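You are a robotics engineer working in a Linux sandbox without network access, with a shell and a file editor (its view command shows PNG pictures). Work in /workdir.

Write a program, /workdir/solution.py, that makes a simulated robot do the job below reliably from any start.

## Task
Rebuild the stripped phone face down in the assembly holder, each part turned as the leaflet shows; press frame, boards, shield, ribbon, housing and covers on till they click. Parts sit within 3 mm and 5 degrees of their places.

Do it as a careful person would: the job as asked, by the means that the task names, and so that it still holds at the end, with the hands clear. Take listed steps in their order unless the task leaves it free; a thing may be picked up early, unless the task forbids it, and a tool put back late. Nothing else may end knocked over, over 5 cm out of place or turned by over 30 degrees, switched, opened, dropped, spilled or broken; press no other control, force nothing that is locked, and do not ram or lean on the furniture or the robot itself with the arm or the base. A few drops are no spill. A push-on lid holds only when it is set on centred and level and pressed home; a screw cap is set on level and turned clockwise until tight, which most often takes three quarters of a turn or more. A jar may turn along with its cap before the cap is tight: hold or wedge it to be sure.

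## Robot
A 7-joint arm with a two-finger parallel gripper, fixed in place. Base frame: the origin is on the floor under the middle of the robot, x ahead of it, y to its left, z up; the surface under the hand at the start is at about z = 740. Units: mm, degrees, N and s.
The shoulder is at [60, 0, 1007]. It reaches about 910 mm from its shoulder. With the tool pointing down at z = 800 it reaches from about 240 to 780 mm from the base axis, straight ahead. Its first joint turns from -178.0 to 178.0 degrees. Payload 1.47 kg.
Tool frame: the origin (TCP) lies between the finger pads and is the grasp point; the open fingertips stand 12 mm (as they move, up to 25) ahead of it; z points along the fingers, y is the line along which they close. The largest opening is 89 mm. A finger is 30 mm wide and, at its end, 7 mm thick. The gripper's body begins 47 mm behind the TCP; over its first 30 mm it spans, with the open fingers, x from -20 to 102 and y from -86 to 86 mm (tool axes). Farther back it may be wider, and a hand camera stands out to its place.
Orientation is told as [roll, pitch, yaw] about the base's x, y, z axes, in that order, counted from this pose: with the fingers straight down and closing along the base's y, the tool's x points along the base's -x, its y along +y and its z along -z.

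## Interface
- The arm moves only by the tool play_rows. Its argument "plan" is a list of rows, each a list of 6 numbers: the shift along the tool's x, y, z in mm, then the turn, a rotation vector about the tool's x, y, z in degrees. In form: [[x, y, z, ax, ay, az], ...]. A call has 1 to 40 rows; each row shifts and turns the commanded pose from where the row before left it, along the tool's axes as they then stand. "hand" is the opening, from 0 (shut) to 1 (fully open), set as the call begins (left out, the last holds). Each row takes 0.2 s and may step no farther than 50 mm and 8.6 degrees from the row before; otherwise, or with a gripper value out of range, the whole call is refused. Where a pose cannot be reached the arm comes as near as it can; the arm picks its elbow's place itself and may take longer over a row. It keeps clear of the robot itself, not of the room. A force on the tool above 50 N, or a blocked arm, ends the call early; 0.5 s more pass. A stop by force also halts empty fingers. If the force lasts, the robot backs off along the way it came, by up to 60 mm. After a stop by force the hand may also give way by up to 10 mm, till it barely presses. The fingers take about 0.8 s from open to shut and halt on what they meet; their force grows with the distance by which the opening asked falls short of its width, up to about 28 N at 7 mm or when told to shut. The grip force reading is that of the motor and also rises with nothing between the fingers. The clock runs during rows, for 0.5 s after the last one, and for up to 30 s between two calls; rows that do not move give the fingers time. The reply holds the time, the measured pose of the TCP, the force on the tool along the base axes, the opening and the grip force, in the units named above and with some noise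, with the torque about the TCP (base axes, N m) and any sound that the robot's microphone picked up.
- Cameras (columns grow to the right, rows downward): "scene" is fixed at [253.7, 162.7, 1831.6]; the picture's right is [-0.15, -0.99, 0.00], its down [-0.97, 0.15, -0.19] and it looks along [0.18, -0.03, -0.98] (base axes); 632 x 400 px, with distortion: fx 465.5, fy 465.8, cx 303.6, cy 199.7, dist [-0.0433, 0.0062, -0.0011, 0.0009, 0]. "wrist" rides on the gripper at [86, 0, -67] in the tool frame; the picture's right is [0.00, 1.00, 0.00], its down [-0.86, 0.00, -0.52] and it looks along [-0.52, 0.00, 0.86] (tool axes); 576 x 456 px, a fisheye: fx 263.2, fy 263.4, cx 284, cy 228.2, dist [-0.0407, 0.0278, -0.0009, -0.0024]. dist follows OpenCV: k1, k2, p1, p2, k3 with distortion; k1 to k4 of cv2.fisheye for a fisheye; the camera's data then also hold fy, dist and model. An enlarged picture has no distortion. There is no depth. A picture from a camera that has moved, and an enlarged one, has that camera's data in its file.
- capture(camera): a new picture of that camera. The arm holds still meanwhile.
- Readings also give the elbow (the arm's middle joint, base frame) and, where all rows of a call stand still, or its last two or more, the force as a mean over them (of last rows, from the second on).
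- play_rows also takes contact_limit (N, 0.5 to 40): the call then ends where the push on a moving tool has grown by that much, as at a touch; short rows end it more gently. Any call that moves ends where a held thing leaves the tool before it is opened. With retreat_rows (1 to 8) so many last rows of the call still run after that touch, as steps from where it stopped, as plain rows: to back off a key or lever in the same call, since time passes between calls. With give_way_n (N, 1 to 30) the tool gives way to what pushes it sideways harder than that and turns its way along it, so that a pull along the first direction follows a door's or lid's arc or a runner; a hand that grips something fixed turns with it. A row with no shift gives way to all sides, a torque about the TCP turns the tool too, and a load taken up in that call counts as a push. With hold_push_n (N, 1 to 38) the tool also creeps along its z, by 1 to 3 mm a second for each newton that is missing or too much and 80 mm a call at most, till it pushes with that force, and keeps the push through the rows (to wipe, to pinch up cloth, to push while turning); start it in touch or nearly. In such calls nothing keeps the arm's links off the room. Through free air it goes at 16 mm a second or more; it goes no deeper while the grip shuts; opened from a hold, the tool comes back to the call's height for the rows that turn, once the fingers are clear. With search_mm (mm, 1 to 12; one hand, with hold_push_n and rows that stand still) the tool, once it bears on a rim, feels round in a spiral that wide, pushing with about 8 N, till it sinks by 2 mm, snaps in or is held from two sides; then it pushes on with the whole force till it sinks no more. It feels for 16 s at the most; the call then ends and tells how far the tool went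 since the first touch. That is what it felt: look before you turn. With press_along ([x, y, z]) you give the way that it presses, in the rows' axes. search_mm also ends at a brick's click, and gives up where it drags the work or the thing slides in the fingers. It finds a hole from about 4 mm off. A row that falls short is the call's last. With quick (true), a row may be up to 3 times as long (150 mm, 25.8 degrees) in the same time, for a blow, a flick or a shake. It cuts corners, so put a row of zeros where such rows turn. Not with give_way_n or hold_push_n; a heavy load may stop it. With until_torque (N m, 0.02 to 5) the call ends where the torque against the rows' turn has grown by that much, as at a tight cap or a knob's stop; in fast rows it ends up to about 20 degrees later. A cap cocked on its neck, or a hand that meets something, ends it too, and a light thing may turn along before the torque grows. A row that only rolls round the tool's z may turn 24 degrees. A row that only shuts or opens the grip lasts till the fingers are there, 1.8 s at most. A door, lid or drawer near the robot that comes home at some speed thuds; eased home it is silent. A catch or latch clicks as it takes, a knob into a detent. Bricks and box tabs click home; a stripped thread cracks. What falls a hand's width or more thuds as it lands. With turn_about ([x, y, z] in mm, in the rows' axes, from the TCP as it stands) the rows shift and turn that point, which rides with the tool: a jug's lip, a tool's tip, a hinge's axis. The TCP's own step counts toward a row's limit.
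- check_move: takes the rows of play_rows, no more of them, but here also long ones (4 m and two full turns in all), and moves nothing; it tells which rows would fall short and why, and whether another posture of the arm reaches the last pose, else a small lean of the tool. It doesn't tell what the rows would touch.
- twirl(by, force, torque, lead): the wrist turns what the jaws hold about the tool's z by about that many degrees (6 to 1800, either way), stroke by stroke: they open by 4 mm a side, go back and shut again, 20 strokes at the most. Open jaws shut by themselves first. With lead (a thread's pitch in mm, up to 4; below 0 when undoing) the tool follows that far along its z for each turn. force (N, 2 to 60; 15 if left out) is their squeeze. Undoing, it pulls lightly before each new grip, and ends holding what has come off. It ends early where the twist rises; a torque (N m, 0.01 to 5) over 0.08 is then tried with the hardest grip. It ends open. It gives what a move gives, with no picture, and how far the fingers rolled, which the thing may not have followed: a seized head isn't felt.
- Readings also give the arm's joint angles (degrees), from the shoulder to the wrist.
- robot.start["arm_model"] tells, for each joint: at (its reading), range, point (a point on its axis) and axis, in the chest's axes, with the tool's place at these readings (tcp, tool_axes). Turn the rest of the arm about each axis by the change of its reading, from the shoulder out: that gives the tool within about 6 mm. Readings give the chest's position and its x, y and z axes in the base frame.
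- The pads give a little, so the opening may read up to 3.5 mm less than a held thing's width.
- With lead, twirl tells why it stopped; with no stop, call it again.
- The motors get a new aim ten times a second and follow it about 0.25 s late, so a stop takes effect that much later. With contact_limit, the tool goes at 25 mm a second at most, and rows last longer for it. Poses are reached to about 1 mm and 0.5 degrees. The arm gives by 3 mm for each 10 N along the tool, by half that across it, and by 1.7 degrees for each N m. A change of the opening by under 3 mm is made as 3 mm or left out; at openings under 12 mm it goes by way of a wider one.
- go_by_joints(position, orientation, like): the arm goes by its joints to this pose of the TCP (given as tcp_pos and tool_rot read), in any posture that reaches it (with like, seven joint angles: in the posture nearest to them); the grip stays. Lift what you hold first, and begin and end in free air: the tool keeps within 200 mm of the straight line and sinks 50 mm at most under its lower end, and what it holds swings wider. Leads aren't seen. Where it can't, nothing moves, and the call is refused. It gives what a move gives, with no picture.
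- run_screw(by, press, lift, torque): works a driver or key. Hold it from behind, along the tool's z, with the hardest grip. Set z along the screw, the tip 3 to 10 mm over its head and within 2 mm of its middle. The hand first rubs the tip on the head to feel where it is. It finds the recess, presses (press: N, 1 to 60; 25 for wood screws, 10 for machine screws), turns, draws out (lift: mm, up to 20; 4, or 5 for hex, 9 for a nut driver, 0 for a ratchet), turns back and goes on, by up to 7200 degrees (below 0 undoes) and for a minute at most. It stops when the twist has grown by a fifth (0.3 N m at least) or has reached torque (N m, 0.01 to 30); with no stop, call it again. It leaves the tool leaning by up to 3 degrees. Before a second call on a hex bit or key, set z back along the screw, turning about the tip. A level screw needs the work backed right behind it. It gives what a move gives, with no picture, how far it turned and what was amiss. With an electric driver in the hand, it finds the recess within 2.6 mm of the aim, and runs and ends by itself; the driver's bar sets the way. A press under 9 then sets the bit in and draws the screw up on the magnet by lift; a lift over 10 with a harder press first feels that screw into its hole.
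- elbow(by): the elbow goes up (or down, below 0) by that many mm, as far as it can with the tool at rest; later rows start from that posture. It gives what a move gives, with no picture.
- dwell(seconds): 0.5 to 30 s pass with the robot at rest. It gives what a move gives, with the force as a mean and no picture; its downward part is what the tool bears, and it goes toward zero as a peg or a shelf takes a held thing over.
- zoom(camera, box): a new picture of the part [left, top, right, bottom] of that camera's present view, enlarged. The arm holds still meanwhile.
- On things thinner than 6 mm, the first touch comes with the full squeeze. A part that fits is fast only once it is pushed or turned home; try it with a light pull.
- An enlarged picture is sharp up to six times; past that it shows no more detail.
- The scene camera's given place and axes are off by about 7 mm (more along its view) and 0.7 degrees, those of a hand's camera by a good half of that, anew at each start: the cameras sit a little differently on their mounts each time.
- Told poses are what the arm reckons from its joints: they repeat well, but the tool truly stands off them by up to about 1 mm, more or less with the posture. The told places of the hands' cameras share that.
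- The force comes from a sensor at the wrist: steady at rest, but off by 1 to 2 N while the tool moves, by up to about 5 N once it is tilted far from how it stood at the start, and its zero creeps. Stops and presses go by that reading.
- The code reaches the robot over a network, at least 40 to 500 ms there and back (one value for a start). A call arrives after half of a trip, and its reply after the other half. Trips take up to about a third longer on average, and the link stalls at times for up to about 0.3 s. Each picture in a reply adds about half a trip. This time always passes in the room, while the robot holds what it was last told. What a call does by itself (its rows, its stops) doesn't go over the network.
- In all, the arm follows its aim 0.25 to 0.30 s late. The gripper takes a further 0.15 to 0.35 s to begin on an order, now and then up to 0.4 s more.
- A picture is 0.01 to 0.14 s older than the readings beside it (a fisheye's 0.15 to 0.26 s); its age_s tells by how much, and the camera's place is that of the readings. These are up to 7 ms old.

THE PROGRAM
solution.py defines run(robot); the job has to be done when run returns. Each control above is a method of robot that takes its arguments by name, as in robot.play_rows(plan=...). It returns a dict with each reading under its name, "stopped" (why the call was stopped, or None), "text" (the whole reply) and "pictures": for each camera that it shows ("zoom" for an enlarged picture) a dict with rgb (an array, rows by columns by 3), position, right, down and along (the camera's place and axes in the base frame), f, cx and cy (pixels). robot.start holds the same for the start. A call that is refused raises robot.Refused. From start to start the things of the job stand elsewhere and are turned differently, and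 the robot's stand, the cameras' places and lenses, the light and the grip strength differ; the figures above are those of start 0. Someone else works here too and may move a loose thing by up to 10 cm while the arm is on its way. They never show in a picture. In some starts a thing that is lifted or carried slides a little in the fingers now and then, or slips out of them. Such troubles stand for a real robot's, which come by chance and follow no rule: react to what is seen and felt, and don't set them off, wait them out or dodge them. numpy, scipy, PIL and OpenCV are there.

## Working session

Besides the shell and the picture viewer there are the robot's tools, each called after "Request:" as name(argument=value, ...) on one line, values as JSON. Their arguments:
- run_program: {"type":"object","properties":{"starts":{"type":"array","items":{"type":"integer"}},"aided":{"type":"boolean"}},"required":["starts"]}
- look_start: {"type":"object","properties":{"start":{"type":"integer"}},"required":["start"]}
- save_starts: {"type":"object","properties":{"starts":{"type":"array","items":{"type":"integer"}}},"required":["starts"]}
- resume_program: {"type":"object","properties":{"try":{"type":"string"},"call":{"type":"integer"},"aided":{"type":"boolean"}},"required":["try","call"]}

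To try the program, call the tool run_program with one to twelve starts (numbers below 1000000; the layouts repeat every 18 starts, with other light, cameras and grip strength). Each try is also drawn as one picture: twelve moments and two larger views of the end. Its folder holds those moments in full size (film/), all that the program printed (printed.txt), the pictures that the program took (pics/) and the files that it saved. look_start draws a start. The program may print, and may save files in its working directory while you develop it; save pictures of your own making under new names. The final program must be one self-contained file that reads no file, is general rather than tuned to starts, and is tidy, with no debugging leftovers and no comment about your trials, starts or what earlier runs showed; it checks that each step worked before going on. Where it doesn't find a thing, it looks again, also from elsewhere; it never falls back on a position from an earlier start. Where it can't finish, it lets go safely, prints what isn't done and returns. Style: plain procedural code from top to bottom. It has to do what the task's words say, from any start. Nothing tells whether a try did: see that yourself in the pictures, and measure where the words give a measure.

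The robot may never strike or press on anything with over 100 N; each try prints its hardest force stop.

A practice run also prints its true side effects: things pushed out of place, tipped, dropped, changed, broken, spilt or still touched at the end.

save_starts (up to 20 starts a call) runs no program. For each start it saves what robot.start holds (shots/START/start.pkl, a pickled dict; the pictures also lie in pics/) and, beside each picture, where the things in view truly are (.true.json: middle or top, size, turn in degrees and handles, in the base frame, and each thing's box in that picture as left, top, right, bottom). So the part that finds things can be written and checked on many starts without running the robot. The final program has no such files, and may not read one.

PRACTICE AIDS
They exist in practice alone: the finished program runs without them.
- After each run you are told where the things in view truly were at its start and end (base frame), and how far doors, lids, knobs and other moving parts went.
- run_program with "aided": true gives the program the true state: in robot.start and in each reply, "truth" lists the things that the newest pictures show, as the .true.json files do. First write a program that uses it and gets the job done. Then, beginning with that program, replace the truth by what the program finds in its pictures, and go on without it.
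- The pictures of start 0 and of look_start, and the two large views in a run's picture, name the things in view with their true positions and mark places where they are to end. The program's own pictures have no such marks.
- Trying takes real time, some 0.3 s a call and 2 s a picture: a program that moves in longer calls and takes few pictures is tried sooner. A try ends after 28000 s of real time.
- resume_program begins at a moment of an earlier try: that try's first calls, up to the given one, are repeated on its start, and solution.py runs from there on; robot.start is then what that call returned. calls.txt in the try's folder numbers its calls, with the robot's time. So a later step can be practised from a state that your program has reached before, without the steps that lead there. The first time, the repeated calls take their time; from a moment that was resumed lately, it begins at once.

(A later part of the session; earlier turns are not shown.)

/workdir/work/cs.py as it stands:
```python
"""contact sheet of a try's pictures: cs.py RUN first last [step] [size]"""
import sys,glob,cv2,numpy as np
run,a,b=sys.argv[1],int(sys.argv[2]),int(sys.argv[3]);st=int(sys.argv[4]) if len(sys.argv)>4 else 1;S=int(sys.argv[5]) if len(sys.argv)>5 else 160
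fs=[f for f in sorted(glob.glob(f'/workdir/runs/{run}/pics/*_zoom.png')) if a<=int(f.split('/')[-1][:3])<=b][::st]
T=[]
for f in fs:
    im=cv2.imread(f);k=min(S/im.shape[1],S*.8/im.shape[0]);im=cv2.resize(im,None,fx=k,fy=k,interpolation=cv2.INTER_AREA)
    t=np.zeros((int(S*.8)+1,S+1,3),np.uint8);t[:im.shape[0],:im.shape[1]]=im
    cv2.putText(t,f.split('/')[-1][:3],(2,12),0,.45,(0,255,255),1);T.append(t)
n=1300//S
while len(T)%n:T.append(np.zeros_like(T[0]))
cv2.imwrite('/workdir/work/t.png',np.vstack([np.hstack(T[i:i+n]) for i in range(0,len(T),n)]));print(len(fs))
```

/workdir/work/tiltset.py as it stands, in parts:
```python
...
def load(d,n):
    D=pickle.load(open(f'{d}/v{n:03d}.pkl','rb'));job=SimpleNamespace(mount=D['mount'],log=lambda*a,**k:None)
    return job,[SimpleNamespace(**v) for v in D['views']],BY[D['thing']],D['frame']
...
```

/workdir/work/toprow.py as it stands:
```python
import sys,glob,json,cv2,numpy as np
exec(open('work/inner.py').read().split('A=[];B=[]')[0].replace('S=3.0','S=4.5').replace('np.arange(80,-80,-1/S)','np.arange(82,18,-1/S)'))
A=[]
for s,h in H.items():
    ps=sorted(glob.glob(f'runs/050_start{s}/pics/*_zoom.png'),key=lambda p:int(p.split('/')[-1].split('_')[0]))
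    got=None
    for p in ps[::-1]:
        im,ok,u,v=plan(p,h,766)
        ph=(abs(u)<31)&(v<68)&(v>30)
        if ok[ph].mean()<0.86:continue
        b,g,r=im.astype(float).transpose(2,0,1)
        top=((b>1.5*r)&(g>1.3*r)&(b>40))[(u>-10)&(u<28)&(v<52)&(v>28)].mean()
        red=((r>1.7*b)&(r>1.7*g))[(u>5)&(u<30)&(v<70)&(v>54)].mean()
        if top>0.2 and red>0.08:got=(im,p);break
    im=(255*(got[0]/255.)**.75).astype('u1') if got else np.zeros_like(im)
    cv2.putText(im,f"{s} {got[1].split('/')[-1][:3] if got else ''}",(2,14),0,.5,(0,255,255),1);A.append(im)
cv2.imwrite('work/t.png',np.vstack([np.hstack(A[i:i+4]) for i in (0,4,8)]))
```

Request:
run_program(starts=[124,125,126,127,128,129,130,131,132,133,134,135])

```text
start 124: the program ran to its end; ended at 1684 s after 687 calls; force stops 0; side effects: none; picture: runs/051_start124/film.png
truly, at the start (base frame, mm): copper backed screen middle [451.0, 295.0, 754.0], turned -121.0 degrees; large camera module middle [557.0, 182.0, 756.0], turned -92.0 degrees; gold camera module middle [556.0, 139.0, 756.0], turned -92.0 degrees; red ear speaker middle [514.0, 140.0, 755.0], turned -92.0 degrees; round vibration motor middle [473.0, 185.0, 755.0], turned -92.0 degrees; black loudspeaker middle [431.0, 187.0, 756.0], turned -92.0 degrees; yellow headphone jack middle [472.0, 141.0, 756.0], turned -92.0 degrees; white pouch battery middle [436.0, -117.0, 755.0], turned -90.0 degrees; pocketed middle frame middle [504.0, 381.0, 756.0], turned -121.0 degrees; large teal circuit board middle [577.0, -99.0, 754.0], turned -90.0 degrees; small teal port board middle [527.0, -99.0, 755.0], turned -90.0 degrees; silver shield can middle [430.0, 143.0, 754.0], turned -92.0 degrees; orange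 ribbon link middle [555.0, -143.0, 753.0], turned -90.0 degrees; black inner housing middle [462.0, -244.0, 752.0], turned -123.0 degrees; steel blue back plate middle [408.0, -328.0, 754.0], turned -123.0 degrees; twin lens cover middle [385.0, 166.0, 755.0], turned -92.0 degrees
truly, at the end (base frame, mm): copper backed screen middle [497.0, 25.0, 759.0], turned -90.0 degrees; pocketed middle frame middle [497.0, 25.0, 763.0], turned -90.0 degrees; black inner housing middle [497.0, 25.0, 767.0], turned -90.0 degrees; steel blue back plate middle [497.0, 25.0, 770.0], turned -90.0 degrees; twin lens cover middle [547.0, 47.0, 771.0], turned -90.0 degrees; small parts rest middle [473.0, 163.0, 746.0], turned -92.0 degrees; phone rebuild leaflet middle [772.0, 109.0, 873.0], turned -80.0 degrees; circuit rest middle [497.0, -117.0, 746.0], turned -90.0 degrees; wide parts rest middle [477.0, 338.0, 746.0], turned -121.0 degrees; wide parts rest middle [435.0, -286.0, 746.0], turned -123.0 degrees
The phone is rebuilt.

start 125: the program ran to its end; ended at 1475 s after 575 calls; force stops 0; side effects: none; picture: runs/051_start125/film.png
truly, at the start (base frame, mm): copper backed screen middle [387.0, 275.0, 754.0], turned -113.0 degrees; large camera module middle [485.0, 151.0, 756.0], turned -93.0 degrees; gold camera module middle [483.0, 107.0, 756.0], turned -93.0 degrees; blue selfie camera middle [315.0, -62.0, 743.0], turned -157.0 degrees; red ear speaker middle [441.0, 109.0, 755.0], turned -93.0 degrees; round vibration motor middle [401.0, 155.0, 755.0], turned -93.0 degrees; black loudspeaker middle [359.0, 158.0, 756.0], turned -93.0 degrees; yellow headphone jack middle [399.0, 112.0, 756.0], turned -93.0 degrees;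 white pouch battery middle [324.0, -151.0, 755.0], turned -95.0 degrees; pocketed middle frame middle [426.0, 367.0, 756.0], turned -113.0 degrees; large teal circuit board middle [466.0, -146.0, 754.0], turned -95.0 degrees; small teal port board middle [416.0, -142.0, 755.0], turned -95.0 degrees; silver shield can middle [357.0, 114.0, 754.0], turned -93.0 degrees; orange ribbon link middle [440.0, -188.0, 753.0], turned -95.0 degrees; black inner housing middle [390.0, -294.0, 752.0], turned -89.0 degrees; steel blue back plate middle [391.0, -394.0, 754.0], turned -89.0 degrees
truly, at the end (base frame, mm): copper backed screen middle [447.0, -25.0, 759.0], turned -90.0 degrees; pocketed middle frame middle [447.0, -25.0, 763.0], turned -90.0 degrees; black inner housing middle [447.0, -25.0, 767.0], turned -90.0 degrees; steel blue back plate middle [447.0, -25.0, 770.0], turned -91.0 degrees; twin lens cover middle [497.0, -4.0, 771.0], turned -91.0 degrees; phone rebuild leaflet middle [706.0, 51.0, 873.0], turned -91.0 degrees; small parts rest middle [400.0, 134.0, 746.0], turned -93.0 degrees; circuit rest middle [385.0, -157.0, 746.0], turned -95.0 degrees; wide parts rest middle [406.0, 321.0, 746.0], turned -113.0 degrees; wide parts rest middle [390.0, -344.0, 746.0], turned -89.0 degrees
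The phone is rebuilt.

start 126: the program ran to its end; ended at 1299 s after 591 calls; force stops 0; side effects: none; picture: runs/051_start126/film.png
truly, at the start (base frame, mm): copper backed screen middle [428.0, 358.0, 754.0], turned -92.0 degrees; large camera module middle [623.0, 205.0, 756.0], turned -105.0 degrees; gold camera module middle [611.0, 162.0, 756.0], turned -105.0 degrees; red ear speaker middle [571.0, 173.0, 755.0], turned -105.0 degrees; black loudspeaker middle [502.0, 238.0, 756.0], turned -105.0 degrees; white pouch battery middle [360.0, -98.0, 755.0], turned -71.0 degrees; pocketed middle frame middle [431.0, 458.0, 756.0], turned -92.0 degrees; large teal circuit board middle [487.0, -35.0, 754.0], turned -71.0 degrees; small teal port board middle [440.0, -51.0, 755.0], turned -71.0 degrees; silver shield can middle [490.0, 195.0, 754.0], turned -105.0 degrees; orange ribbon link middle [481.0, -84.0, 753.0], turned -71.0 degrees; black inner housing middle [516.0, -210.0, 752.0], turned -89.0 degrees; steel blue back plate middle [517.0, -310.0, 754.0], turned -89.0 degrees; twin lens cover middle [451.0, 229.0, 755.0], turned -105.0 degrees; wide parts rest middle [429.0, 408.0, 746.0], turned -92.0 degrees; small parts rest middle [536.0, 206.0, 746.0], turned -105.0 degrees
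truly, at the end (base frame, mm): copper backed screen middle [497.0, 75.0, 759.0], turned -90.0 degrees; pocketed middle frame middle [497.0, 75.0, 763.0], turned -90.0 degrees; black inner housing middle [497.0, 75.0, 767.0], turned -90.0 degrees; steel blue back plate middle [497.0, 75.0, 770.0], turned -89.0 degrees; twin lens cover middle [546.0, 98.0, 771.0], turned -89.0 degrees; small parts rest middle [536.0, 206.0, 746.0], turned -105.0 degrees; phone rebuild leaflet middle [798.0, 48.0, 873.0], turned -88.0 degrees; circuit rest middle [418.0, -78.0, 746.0], turned -71.0 degrees; wide parts rest middle [429.0, 408.0, 746.0], turned -92.0 degrees; wide parts rest middle [517.0, -260.0, 746.0], turned -89.0 degrees
The phone is rebuilt.

start 127: the program ran to its end; ended at 1302 s after 629 calls; force stops 0; side effects: none; picture: runs/051_start127/film.png
truly, at the start (base frame, mm): copper backed screen middle [530.0, 261.0, 754.0], turned -94.0 degrees; large camera module middle [437.0, 166.0, 756.0], turned -76.0 degrees; gold camera module middle [447.0, 124.0, 756.0], turned -76.0 degrees; red ear speaker middle [406.0, 114.0, 755.0], turned -76.0 degrees; round vibration motor middle [355.0, 147.0, 755.0], turned -76.0 degrees; black loudspeaker middle [314.0, 137.0, 756.0], turned -76.0 degrees; yellow headphone jack middle [365.0, 104.0, 756.0], turned -76.0 degrees; white pouch battery middle [379.0, -163.0, 755.0], turned -77.0 degrees; pocketed middle frame middle [537.0, 361.0, 756.0], turned -94.0 degrees; large teal circuit board middle [513.0, -114.0, 754.0], turned -77.0 degrees; small teal port board middle [464.0, -125.0, 755.0], turned -77.0 degrees; silver shield can middle [325.0, 94.0, 754.0], turned -76.0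 degrees; orange ribbon link middle [501.0, -162.0, 753.0], turned -77.0 degrees; black inner housing middle [467.0, -274.0, 752.0], turned -96.0 degrees; steel blue back plate middle [457.0, -373.0, 754.0], turned -96.0 degrees; twin lens cover middle [275.0, 105.0, 755.0], turned -76.0 degrees
truly, at the end (base frame, mm): copper backed screen middle [447.0, -25.0, 759.0], turned -90.0 degrees; pocketed middle frame middle [447.0, -25.0, 763.0], turned -90.0 degrees; black inner housing middle [447.0, -25.0, 767.0], turned -90.0 degrees; steel blue back plate middle [447.0, -25.0, 770.0], turned -89.0 degrees; twin lens cover middle [496.0, -2.0, 771.0], turned -89.0 degrees; phone rebuild leaflet middle [706.0, -47.0, 873.0], turned -95.0 degrees; circuit rest middle [439.0, -149.0, 746.0], turned -77.0 degrees; small parts rest middle [360.0, 125.0, 746.0], turned -76.0 degrees; wide parts rest middle [533.0, 311.0, 746.0], turned -94.0 degrees; wide parts rest middle [462.0, -323.0, 746.0], turned -96.0 degrees
The phone is rebuilt.

start 128: the program ran to its end; ended at 1312 s after 588 calls; force stops 0; side effects: none; picture: runs/051_start128/film.png
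truly, at the start (base frame, mm): copper backed screen middle [439.0, 365.0, 754.0], turned -109.0 degrees; large camera module middle [462.0, 228.0, 756.0], turned -94.0 degrees; gold camera module middle [460.0, 184.0, 756.0], turned -94.0 degrees; blue selfie camera middle [486.0, 206.0, 748.0], turned 41.0 degrees; red ear speaker middle [418.0, 187.0, 755.0], turned -94.0 degrees; round vibration motor middle [379.0, 234.0, 755.0], turned -94.0 degrees; black loudspeaker middle [337.0, 237.0, 756.0], turned -94.0 degrees; yellow headphone jack middle [376.0, 190.0, 756.0], turned -94.0 degrees; white pouch battery middle [362.0, -93.0, 755.0], turned -86.0 degrees; pocketed middle frame middle [470.0, 460.0, 756.0], turned -109.0 degrees; large teal circuit board middle [502.0, -66.0, 754.0], turned -86.0 degrees; small teal port board middle [452.0, -69.0, 755.0], turned -86.0 degrees; silver shield can middle [334.0, 193.0, 754.0], turned -94.0 degrees; orange ribbon link middle [482.0, -112.0, 753.0], turned -86.0 degrees; black inner housing middle [392.0, -209.0, 752.0], turned -82.0 degrees; steel blue back plate middle [406.0, -308.0, 754.0], turned -82.0 degrees
truly, at the end (base frame, mm): copper backed screen middle [447.0, 75.0, 759.0], turned -90.0 degrees; pocketed middle frame middle [447.0, 75.0, 763.0], turned -90.0 degrees; black inner housing middle [447.0, 75.0, 767.0], turned -90.0 degrees; steel blue back plate middle [447.0, 75.0, 770.0], turned -90.0 degrees; twin lens cover middle [496.0, 98.0, 771.0], turned -88.0 degrees; small parts rest middle [377.0, 212.0, 747.0], turned -94.0 degrees; phone rebuild leaflet middle [728.0, 179.0, 873.0], turned -101.0 degrees; circuit rest middle [423.0, -89.0, 746.0], turned -86.0 degrees; wide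 parts rest middle [455.0, 413.0, 746.0], turned -109.0 degrees; wide parts rest middle [399.0, -259.0, 746.0], turned -82.0 degrees
The phone is rebuilt.

start 129: the program ran to its end; ended at 1580 s after 609 calls; force stops 0; side effects: none; picture: runs/051_start129/film.png
truly, at the start (base frame, mm): copper backed screen middle [218.0, 535.0, 754.0], turned -36.0 degrees; large camera module middle [319.0, 507.0, 756.0], turned -43.0 degrees; gold camera module middle [351.0, 477.0, 756.0], turned -43.0 degrees; red ear speaker middle [322.0, 446.0, 755.0], turned -43.0 degrees; black loudspeaker middle [233.0, 415.0, 756.0], turned -43.0 degrees; yellow headphone jack middle [294.0, 416.0, 756.0], turned -43.0 degrees; white pouch battery middle [441.0, 218.0, 755.0], turned -41.0 degrees; pocketed middle frame middle [137.0, 594.0, 756.0], turned -36.0 degrees; large teal circuit board middle [520.0, 336.0, 754.0], turned -41.0 degrees; small teal port board middle [487.0, 299.0, 755.0], turned -41.0 degrees; silver shield can middle [265.0, 385.0, 754.0], turned -43.0 degrees; orange ribbon link middle [539.0, 291.0, 753.0], turned -41.0 degrees; black inner housing middle [544.0, 154.0, 752.0], turned -34.0 degrees; steel blue back plate middle [627.0, 98.0, 754.0], turned -34.0 degrees; twin lens cover middle [217.0, 367.0, 755.0], turned -43.0 degrees; yellow port brush middle [-83.0, 645.0, 770.0], turned -45.0 degrees
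truly, at the end (base frame, mm): copper backed screen middle [404.0, 369.0, 759.0], turned -45.0 degrees; pocketed middle frame middle [404.0, 369.0, 763.0], turned -45.0 degrees; black inner housing middle [404.0, 369.0, 767.0], turned -45.0 degrees; steel blue back plate middle [404.0, 369.0, 770.0], turned -45.0 degrees; twin lens cover middle [424.0, 420.0, 771.0], turned -45.0 degrees; small parts rest middle [278.0, 431.0, 746.0], turned -43.0 degrees; circuit rest middle [481.0, 264.0, 746.0], turned -41.0 degrees; phone rebuild leaflet middle [662.0, 466.0, 873.0], turned -39.0 degrees; wide parts rest middle [177.0, 565.0, 746.0], turned -36.0 degrees; wide parts rest middle [585.0, 126.0, 746.0], turned -34.0 degrees
The phone is rebuilt.

start 130: the program ran to its end; ended at 1432 s after 630 calls; force stops 0; side effects: none; picture: runs/051_start130/film.png
truly, at the start (base frame, mm): copper backed screen middle [323.0, 609.0, 754.0], turned -29.0 degrees; large camera module middle [353.0, 487.0, 756.0], turned -31.0 degrees; gold camera module middle [390.0, 464.0, 756.0], turned -31.0 degrees; blue selfie camera middle [324.0, 621.0, 757.0], turned 175.0 degrees; red ear speaker middle [369.0, 428.0, 755.0], turned -31.0 degrees; black loudspeaker middle [287.0, 379.0, 756.0], turned -31.0 degrees; yellow headphone jack middle [347.0, 392.0, 756.0], turned -31.0 degrees; white pouch battery middle [471.0, 199.0, 755.0], turned -47.0 degrees; pocketed middle frame middle [236.0, 657.0, 756.0], turned -29.0 degrees; large teal circuit board middle [562.0, 308.0, 754.0], turned -47.0 degrees; small teal port board middle [526.0, 274.0, 755.0], turned -47.0 degrees; silver shield can middle [325.0, 356.0, 754.0], turned -31.0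 degrees; orange ribbon link middle [576.0, 261.0, 753.0], turned -47.0 degrees; black inner housing middle [661.0, 158.0, 752.0], turned -70.0 degrees; steel blue back plate middle [694.0, 64.0, 754.0], turned -70.0 degrees; twin lens cover middle [282.0, 328.0, 755.0], turned -31.0 degrees
truly, at the end (base frame, mm): copper backed screen middle [440.0, 333.0, 759.0], turned -45.0 degrees; pocketed middle frame middle [440.0, 333.0, 763.0], turned -45.0 degrees; black inner housing middle [440.0, 333.0, 767.0], turned -45.0 degrees; steel blue back plate middle [440.0, 333.0, 770.0], turned -45.0 degrees; twin lens cover middle [459.0, 384.0, 771.0], turned -45.0 degrees; phone rebuild leaflet middle [635.0, 494.0, 873.0], turned -39.0 degrees; small parts rest middle [328.0, 403.0, 746.0], turned -31.0 degrees; circuit rest middle [516.0, 240.0, 746.0], turned -47.0 degrees; wide parts rest middle [280.0, 633.0, 746.0], turned -29.0 degrees; wide parts rest middle [678.0, 111.0, 746.0], turned -70.0 degrees
The phone is rebuilt.

start 131: the program ran to its end; ended at 1480 s after 599 calls; force stops 0; side effects: none; picture: runs/051_start131/film.png
truly, at the start (base frame, mm): copper backed screen middle [275.0, 466.0, 754.0], turned -48.0 degrees; large camera module middle [402.0, 461.0, 756.0], turned -46.0 degrees; gold camera module middle [433.0, 430.0, 756.0], turned -46.0 degrees; red ear speaker middle [403.0, 400.0, 755.0], turned -46.0 degrees; black loudspeaker middle [312.0, 373.0, 756.0], turned -46.0 degrees; yellow headphone jack middle [373.0, 371.0, 756.0], turned -46.0 degrees; white pouch battery middle [570.0, 178.0, 755.0], turned -36.0 degrees; pocketed middle frame middle [208.0, 540.0, 756.0], turned -48.0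 degrees; large teal circuit board middle [639.0, 302.0, 754.0], turned -36.0 degrees; small teal port board middle [609.0, 262.0, 755.0], turned -36.0 degrees; silver shield can middle [342.0, 342.0, 754.0], turned -46.0 degrees; orange ribbon link middle [661.0, 259.0, 753.0], turned -36.0 degrees; black inner housing middle [720.0, 166.0, 752.0], turned -36.0 degrees; steel blue back plate middle [801.0, 108.0, 754.0], turned -36.0 degrees; twin lens cover middle [294.0, 325.0, 755.0], turned -46.0 degrees; small parts rest middle [357.0, 387.0, 746.0], turned -46.0 degrees
truly, at the end (base frame, mm): copper backed screen middle [510.0, 334.0, 759.0], turned -45.0 degrees; pocketed middle frame middle [510.0, 334.0, 763.0], turned -45.0 degrees; black inner housing middle [510.0, 334.0, 767.0], turned -45.0 degrees; steel blue back plate middle [510.0, 334.0, 770.0], turned -45.0 degrees; twin lens cover middle [530.0, 385.0, 771.0], turned -44.0 degrees; phone rebuild leaflet middle [624.0, 567.0, 873.0], turned -48.0 degrees; circuit rest middle [606.0, 227.0, 746.0], turned -36.0 degrees; small parts rest middle [357.0, 387.0, 746.0], turned -46.0 degrees; wide parts rest middle [241.0, 503.0, 746.0], turned -48.0 degrees; wide parts rest middle [761.0, 137.0, 746.0], turned -36.0 degrees
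The phone is rebuilt.

start 132: the program ran to its end; ended at 1634 s after 674 calls; force stops 0; side effects: none; picture: runs/051_start132/film.png
truly, at the start (base frame, mm): copper backed screen middle [268.0, 609.0, 754.0], turned -46.0 degrees; large camera module middle [334.0, 512.0, 756.0], turned -56.0 degrees; gold camera module middle [358.0, 476.0, 756.0], turned -56.0 degrees; blue selfie camera middle [175.0, 469.0, 743.0], turned 46.0 degrees; red ear speaker middle [323.0, 452.0, 755.0], turned -56.0 degrees; round vibration motor middle [264.0, 466.0, 755.0], turned -56.0 degrees; black loudspeaker middle [229.0, 443.0, 756.0], turned -56.0 degrees; yellow headphone jack middle [288.0, 429.0, 756.0], turned -56.0 degrees; white pouch battery middle [501.0, 243.0, 755.0], turned -27.0 degrees; pocketed middle frame middle [198.0, 681.0, 756.0], turned -46.0 degrees; large teal circuit board middle [548.0, 377.0, 754.0], turned -27.0 degrees; small teal port board middle [526.0, 332.0, 755.0], turned -27.0 degrees; silver shield can middle [253.0, 406.0, 754.0], turned -56.0 degrees; orange ribbon link middle [578.0, 337.0, 753.0], turned -27.0 degrees; black inner housing middle [645.0, 228.0, 752.0], turned -49.0 degrees; steel blue back plate middle [711.0, 153.0, 754.0], turned -49.0 degrees
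truly, at the end (base frame, mm): copper backed screen middle [439.0, 404.0, 759.0], turned -45.0 degrees; pocketed middle frame middle [439.0, 404.0, 763.0], turned -45.0 degrees; black inner housing middle [439.0, 404.0, 767.0], turned -45.0 degrees; steel blue back plate middle [439.0, 404.0, 770.0], turned -45.0 degrees; twin lens cover middle [459.0, 455.0, 771.0], turned -44.0 degrees; phone rebuild leaflet middle [585.0, 613.0, 873.0], turned -40.0 degrees; circuit rest middle [530.0, 297.0, 746.0], turned -26.0 degrees; small parts rest middle [276.0, 448.0, 746.0], turned -56.0 degrees; wide parts rest middle [233.0, 645.0, 746.0], turned -46.0 degrees; wide parts rest middle [678.0, 190.0, 746.0], turned -49.0 degrees
The phone is rebuilt.

start 133: the program ran to its end; ended at 1490 s after 573 calls; force stops 0; side effects: none; picture: runs/051_start133/film.png
truly, at the start (base frame, mm): copper backed screen middle [471.0, 291.0, 754.0], turned -100.0 degrees; large camera module middle [545.0, 186.0, 756.0], turned -83.0 degrees; gold camera module middle [550.0, 143.0, 756.0], turned -83.0 degrees; red ear speaker middle [508.0, 138.0, 755.0], turned -83.0 degrees; black loudspeaker middle [419.0, 171.0, 756.0], turned -83.0 degrees; yellow headphone jack middle [466.0, 133.0, 756.0], turned -83.0 degrees; white pouch battery middle [361.0, -65.0, 755.0], turned -114.0 degrees; pocketed middle frame middle [488.0, 389.0, 756.0], turned -100.0 degrees; large teal circuit board middle [497.0, -106.0, 754.0], turned -114.0 degrees; small teal port board middle [451.0, -86.0, 755.0], turned -114.0 degrees; silver shield can middle [425.0, 128.0, 754.0], turned -83.0 degrees; orange ribbon link middle [459.0, -138.0, 753.0], turned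 -114.0 degrees; black inner housing middle [450.0, -251.0, 752.0], turned -74.0 degrees; steel blue back plate middle [477.0, -347.0, 754.0], turned -74.0 degrees; twin lens cover middle [376.0, 144.0, 755.0], turned -83.0 degrees; yellow port brush middle [347.0, 565.0, 770.0], turned -90.0 degrees
truly, at the end (base frame, mm): copper backed screen middle [497.0, 25.0, 759.0], turned -90.0 degrees; pocketed middle frame middle [497.0, 25.0, 763.0], turned -90.0 degrees; black inner housing middle [497.0, 25.0, 767.0], turned -90.0 degrees; steel blue back plate middle [497.0, 25.0, 770.0], turned -90.0 degrees; twin lens cover middle [546.0, 47.0, 771.0], turned -89.0 degrees; small parts rest middle [464.0, 155.0, 746.0], turned -83.0 degrees; phone rebuild leaflet middle [789.0, 53.0, 873.0], turned -102.0 degrees; circuit rest middle [417.0, -90.0, 746.0], turned -114.0 degrees; wide parts rest middle [479.0, 340.0, 746.0], turned -100.0 degrees; wide parts rest middle [464.0, -299.0, 746.0], turned -74.0 degrees
The phone is rebuilt.

start 134: the program ran to its end; ended at 1380 s after 616 calls; force stops 0; side effects: none; picture: runs/051_start134/film.png
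truly, at the start (base frame, mm): copper backed screen middle [553.0, 304.0, 754.0], turned -90.0 degrees; large camera module middle [430.0, 205.0, 756.0], turned -63.0 degrees; gold camera module middle [450.0, 165.0, 756.0], turned -63.0 degrees; red ear speaker middle [412.0, 147.0, 755.0], turned -63.0 degrees; black loudspeaker middle [318.0, 149.0, 756.0], turned -63.0 degrees; yellow headphone jack middle [375.0, 128.0, 756.0], turned -63.0 degrees; white pouch battery middle [348.0, -114.0, 755.0], turned -85.0 degrees; pocketed middle frame middle [554.0, 404.0, 756.0], turned -90.0 degrees; large teal circuit board middle [487.0, -84.0, 754.0], turned -85.0 degrees; small teal port board middle [437.0, -88.0, 755.0], turned -85.0 degrees; silver shield can middle [337.0, 109.0, 754.0], turned -63.0 degrees; orange ribbon link middle [469.0, -129.0, 753.0], turned -85.0 degrees; black inner housing middle [484.0, -261.0, 752.0], turned -105.0 degrees; steel blue back plate middle [458.0, -357.0, 754.0], turned -105.0 degrees; twin lens cover middle [286.0, 108.0, 755.0], turned -63.0 degrees; yellow port brush middle [297.0, 565.0, 770.0], turned -90.0 degrees
truly, at the end (base frame, mm): copper backed screen middle [447.0, 25.0, 759.0], turned -90.0 degrees; pocketed middle frame middle [447.0, 25.0, 763.0], turned -90.0 degrees; black inner housing middle [447.0, 25.0, 767.0], turned -90.0 degrees; steel blue back plate middle [447.0, 25.0, 770.0], turned -90.0 degrees; twin lens cover middle [497.0, 47.0, 771.0], turned -90.0 degrees; phone rebuild leaflet middle [714.0, -35.0, 873.0], turned -82.0 degrees; small parts rest middle [365.0, 148.0, 746.0], turned -63.0 degrees; circuit rest middle [409.0, -108.0, 746.0], turned -85.0 degrees; wide parts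 rest middle [554.0, 354.0, 746.0], turned -90.0 degrees; wide parts rest middle [471.0, -309.0, 746.0], turned -105.0 degrees
The phone is rebuilt.

start 135: the program ran to its end; ended at 1366 s after 570 calls; force stops 0; side effects: none; picture: runs/051_start135/film.png
truly, at the start (base frame, mm): copper backed screen middle [115.0, 602.0, 754.0], turned -67.0 degrees; large camera module middle [229.0, 572.0, 756.0], turned -44.0 degrees; gold camera module middle [260.0, 541.0, 756.0], turned -44.0 degrees; red ear speaker middle [231.0, 511.0, 755.0], turned -44.0 degrees; black loudspeaker middle [141.0, 481.0, 756.0], turned -44.0 degrees; yellow headphone jack middle [202.0, 481.0, 756.0], turned -44.0 degrees; white pouch battery middle [369.0, 258.0, 755.0], turned -48.0 degrees; pocketed middle frame middle [76.0, 694.0, 756.0], turned -67.0 degrees; large teal circuit board middle [462.0, 366.0, 754.0], turned -48.0 degrees; small teal port board middle [424.0, 332.0, 755.0], turned -48.0 degrees; silver shield can middle [173.0, 450.0, 754.0], turned -44.0 degrees; orange ribbon link middle [475.0, 318.0, 753.0], turned -48.0 degrees; black inner housing middle [570.0, 284.0, 752.0], turned -41.0 degrees; steel blue back plate middle [646.0, 218.0, 754.0], turned -41.0 degrees; twin lens cover middle [125.0, 433.0, 755.0], turned -44.0 degrees; small parts rest middle [186.0, 496.0, 746.0], turned -44.0 degrees
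truly, at the end (base frame, mm): copper backed screen middle [334.0, 439.0, 759.0], turned -45.0 degrees; pocketed middle frame middle [334.0, 439.0, 763.0], turned -45.0 degrees; black inner housing middle [334.0, 439.0, 767.0], turned -45.0 degrees; steel blue back plate middle [334.0, 439.0, 770.0], turned -46.0 degrees; twin lens cover middle [354.0, 490.0, 771.0], turned -46.0 degrees; small parts rest middle [186.0, 496.0, 746.0], turned -44.0 degrees; phone rebuild leaflet middle [519.0, 680.0, 873.0], turned -51.0 degrees; circuit rest middle [414.0, 299.0, 746.0], turned -48.0 degrees; wide parts rest middle [95.0, 648.0, 746.0], turned -67.0 degrees; wide parts rest middle [608.0, 251.0, 746.0], turned -41.0 degrees
The phone is rebuilt.
```

```bash
cd /workdir; sed -i 's/^H=.*/H={124:(497,25,-90),125:(447,-25,-90),126:(497,75,-90),127:(447,-25,-90),128:(447,75,-90),129:(404,369,-45),130:(440,333,-45),131:(510,334,-45),132:(439,404,-45),133:(497,25,-90),134:(447,25,-90),135:(334,439,-45)}/; s/050_start/051_start/' work/inner.py; sed -i 's/050_start/051_start/' work/toprow.py; python3 work/inner.py; cp work/t.png work/t3.png; python3 work/toprow.py; for s in $(seq 124 135); do echo -n "$s:$(ls runs/051_start$s/pics/*zoom.png | wc -l) "; done; cat runs/051_*/printed.txt | sort | uniq -c
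```

```text
124:215 125:158 126:156 127:183 128:176 129:181 130:181 131:162 132:197 133:173 134:173 135:176      12 The phone is rebuilt.
```

View /workdir/work/t3.png

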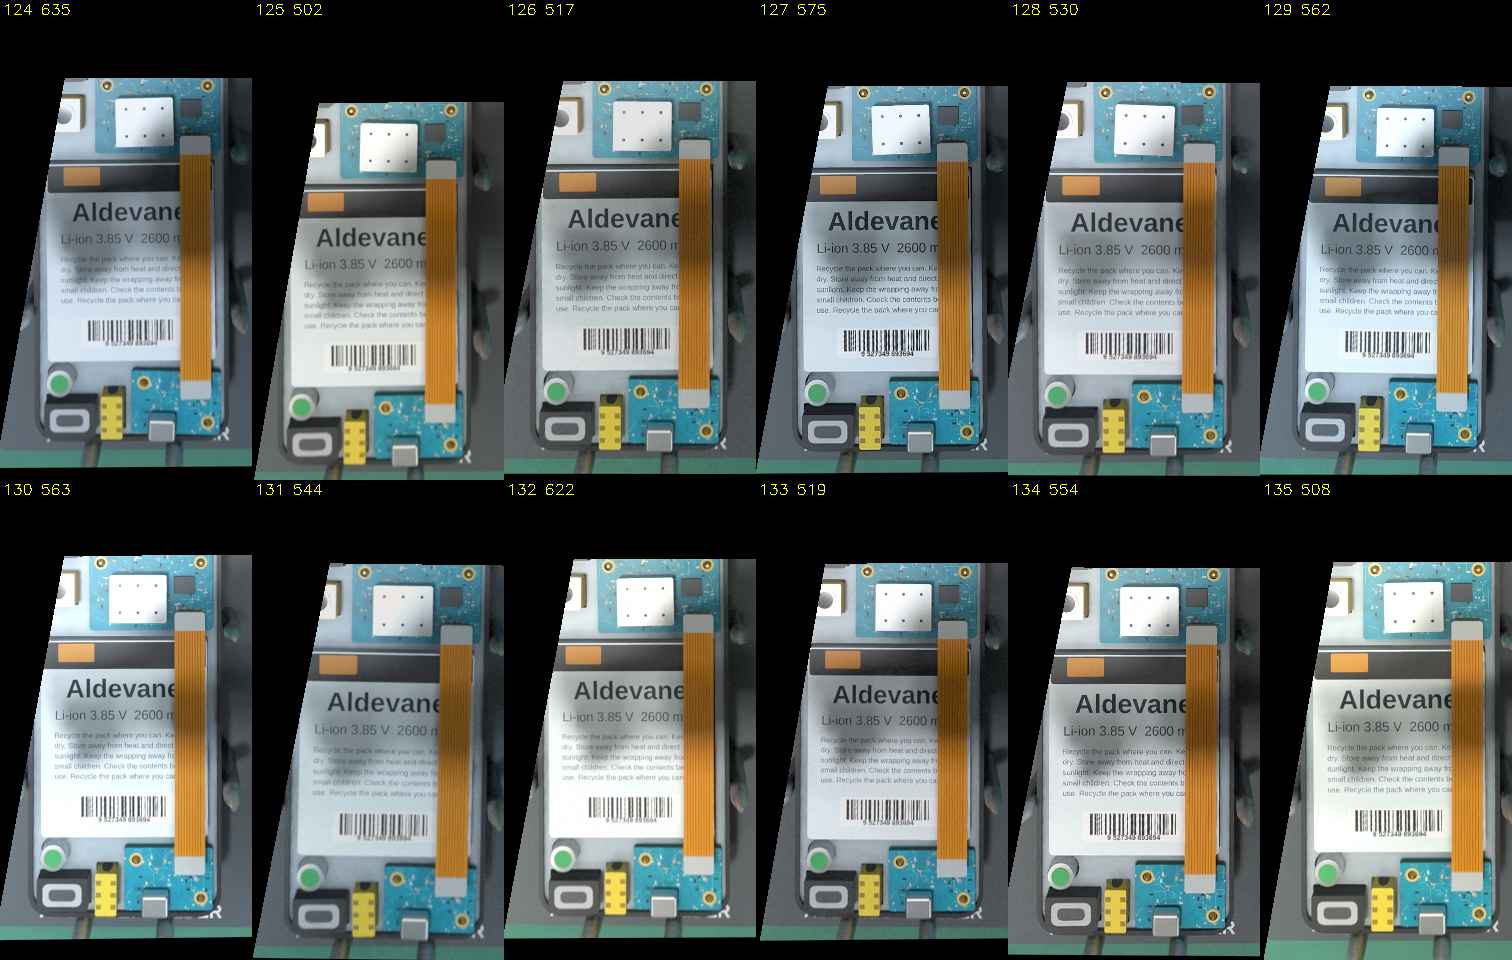

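View /workdir/work/t.png

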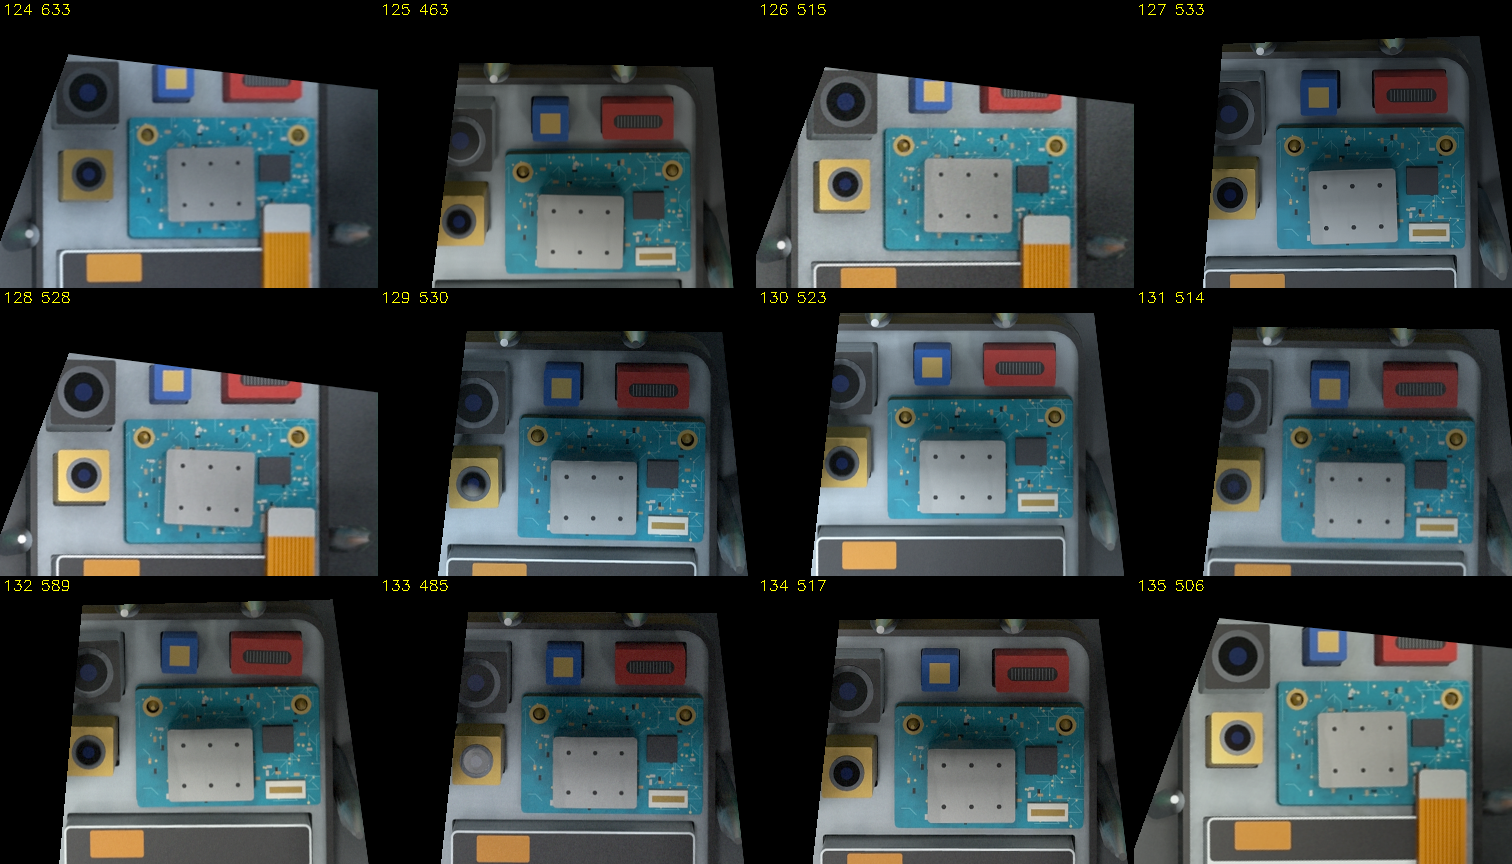

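```bash
cd /workdir; cat > work/lost.py <<'E'
import glob,json,numpy as np
for d in sorted(glob.glob('runs/05[01]_start*')):
    z=[]
    for p in sorted(glob.glob(d+'/pics/*_zoom.json')):
        j=json.load(open(p));z.append((int(p.split('/')[-1][:3]),j['position'][2]))
    picks=[i for i,(n,h) in enumerate(z) if h<856]
    odd=[z[i][0] for i in picks if not(i+2<len(z) and z[i+2][0]-z[i+1][0]==1 and z[i+1][1]<915)]
    seats=sum(1 for a,b in zip(z,z[1:]) if b[0]-a[0]==1 and a[1]<915)
    print(d[5:],'grasp pictures',len(picks),'seat looks',seats,'not followed',odd)
E
python3 work/lost.py; python3 work/cs.py 051_start132 100 740 1 92; cp work/t.png work/t2.png; python3 work/cs.py 051_start124 100 740 1 92
```

```text
050_start112 grasp pictures 18 seat looks 17 not followed [59]
050_start113 grasp pictures 17 seat looks 17 not followed []
050_start114 grasp pictures 17 seat looks 16 not followed [309]
050_start115 grasp pictures 18 seat looks 17 not followed [50]
050_start116 grasp pictures 18 seat looks 16 not followed [82, 616]
050_start117 grasp pictures 17 seat looks 17 not followed []
050_start118 grasp pictures 17 seat looks 17 not followed []
050_start119 grasp pictures 17 seat looks 17 not followed []
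050_start120 grasp pictures 17 seat looks 17 not followed []
050_start121 grasp pictures 17 seat looks 17 not followed []
050_start122 grasp pictures 17 seat looks 17 not followed []
050_start123 grasp pictures 20 seat looks 17 not followed [292, 428, 487]
051_start124 grasp pictures 20 seat looks 17 not followed [128, 131, 159]
051_start125 grasp pictures 17 seat looks 17 not followed []
051_start126 grasp pictures 17 seat looks 17 not followed []
051_start127 grasp pictures 18 seat looks 17 not followed [90]
051_start128 grasp pictures 17 seat looks 17 not followed []
051_start129 grasp pictures 18 seat looks 17 not followed [84]
051_start130 grasp pictures 18 seat looks 17 not followed [81]
051_start131 grasp pictures 18 seat looks 17 not followed [83]
051_start132 grasp pictures 18 seat looks 17 not followed [475]
051_start133 grasp pictures 18 seat looks 17 not followed [76]
051_start134 grasp pictures 18 seat looks 17 not followed [69]
051_start135 grasp pictures 17 seat looks 17 not followed []
150
161
```

View /workdir/work/t2.png

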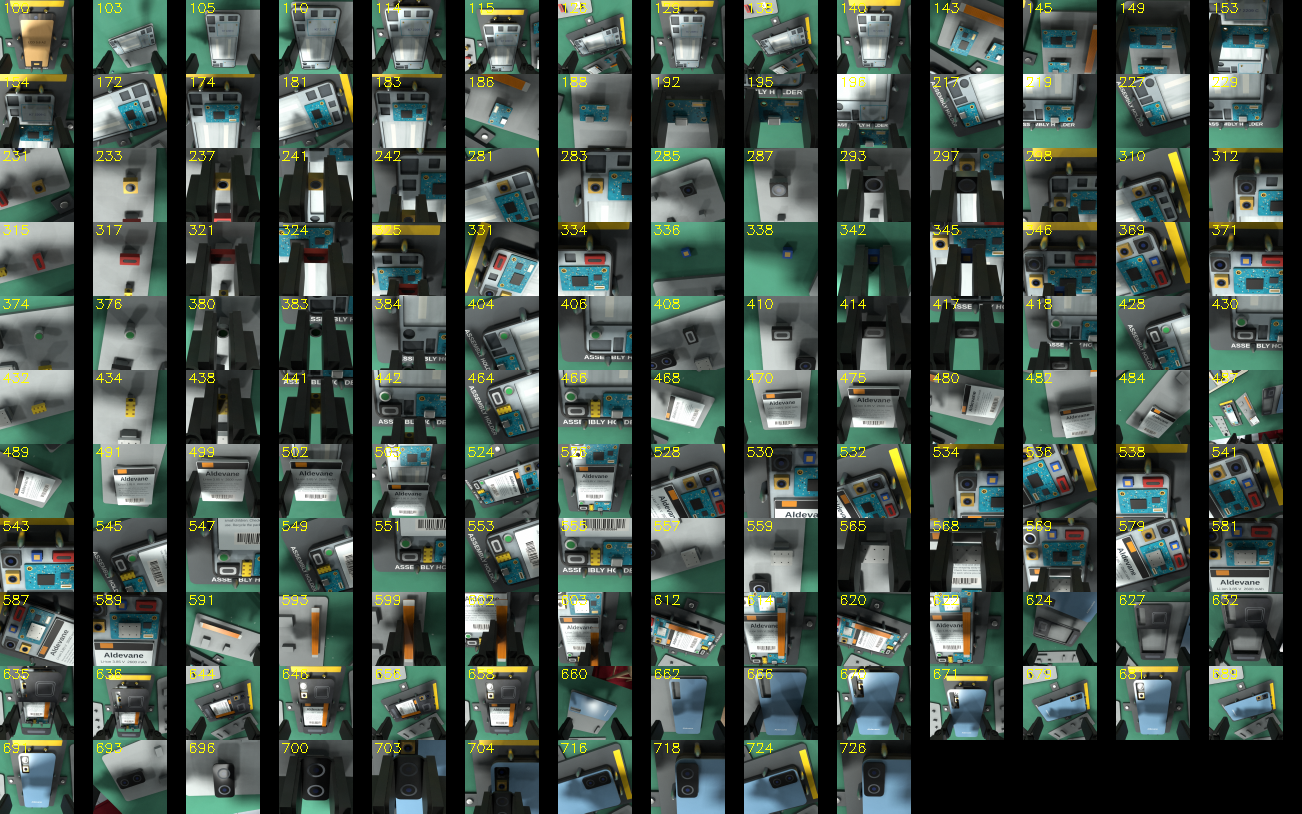

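View /workdir/work/t.png

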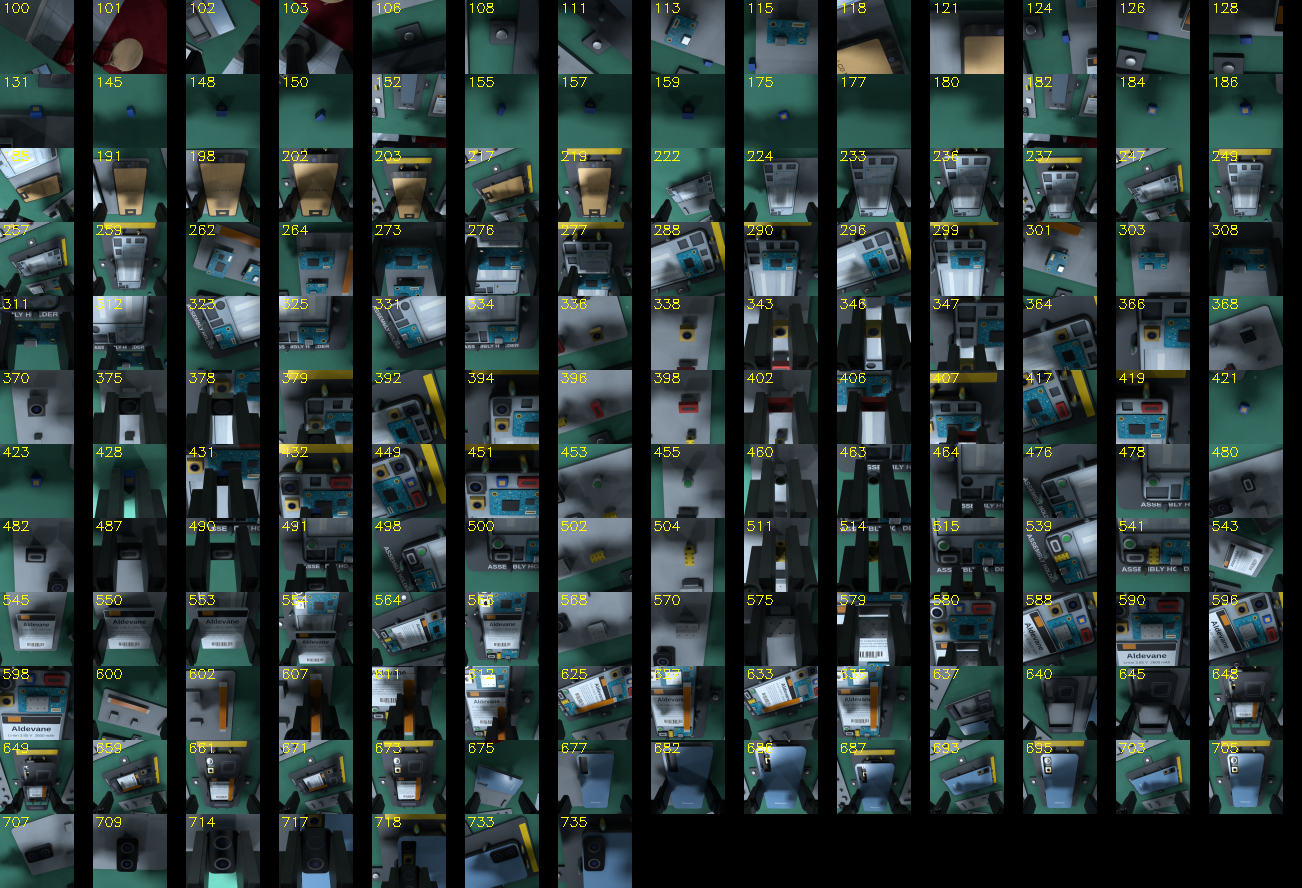

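```bash
cd /workdir; cat > work/ev.py <<'E'
import glob,cv2,numpy as np
E=[('050_start114',309),('050_start116',616),('051_start132',475),('050_start112',59),('050_start115',50),('050_start116',82),('051_start127',90),('051_start129',84),('051_start130',81),('051_start131',83),('051_start133',76),('051_start134',69)]
rows=[]
for k,(run,n) in enumerate(E):
    fs=sorted(glob.glob(f'runs/{run}/pics/*_zoom.png'));i=[int(f.split('/')[-1][:3]) for f in fs].index(n)
    S=210 if k<3 else 140;T=[]
    for f in (fs[i-1:i+5] if k<3 else fs[i-1:i+2]):
        im=cv2.imread(f);s=min(S/im.shape[1],S*.8/im.shape[0]);im=(255*(cv2.resize(im,None,fx=s,fy=s,interpolation=cv2.INTER_AREA)/255.)**.7).astype('u1')
        t=np.zeros((int(S*.8)+1,S,3),'u1');t[:im.shape[0],:im.shape[1]]=im[:,:S]
        cv2.putText(t,run[-3:]+' '+f.split('/')[-1][:3],(2,12),0,.45,(0,255,255),1);T.append(t)
    rows.append(np.hstack(T))
cv2.imwrite('work/t.png',np.vstack(rows[:3]+[np.hstack(rows[i:i+3]) for i in (3,6,9)]))
E
python3 work/ev.py; cmp solution.py runs/051_start135/solution.py && echo same
```

```text
same
```

View /workdir/work/t.png

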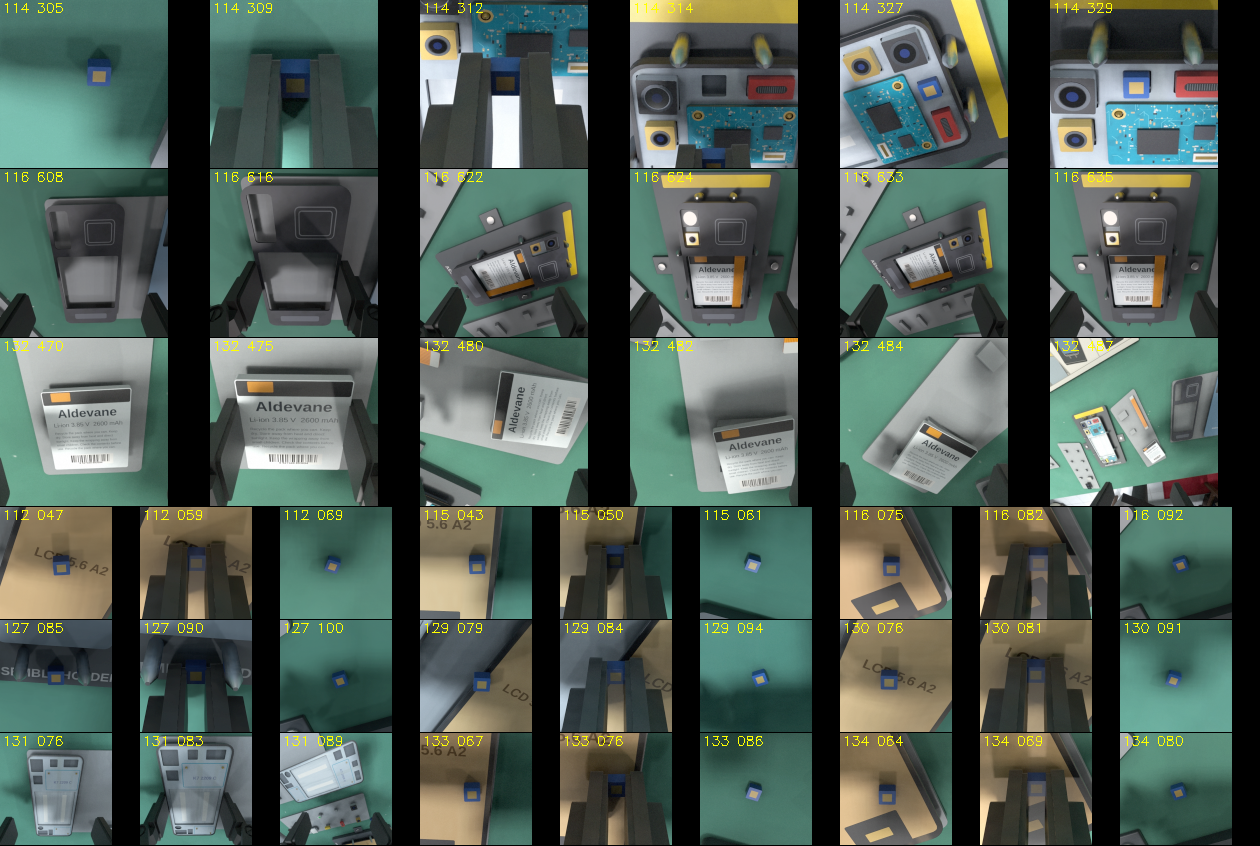

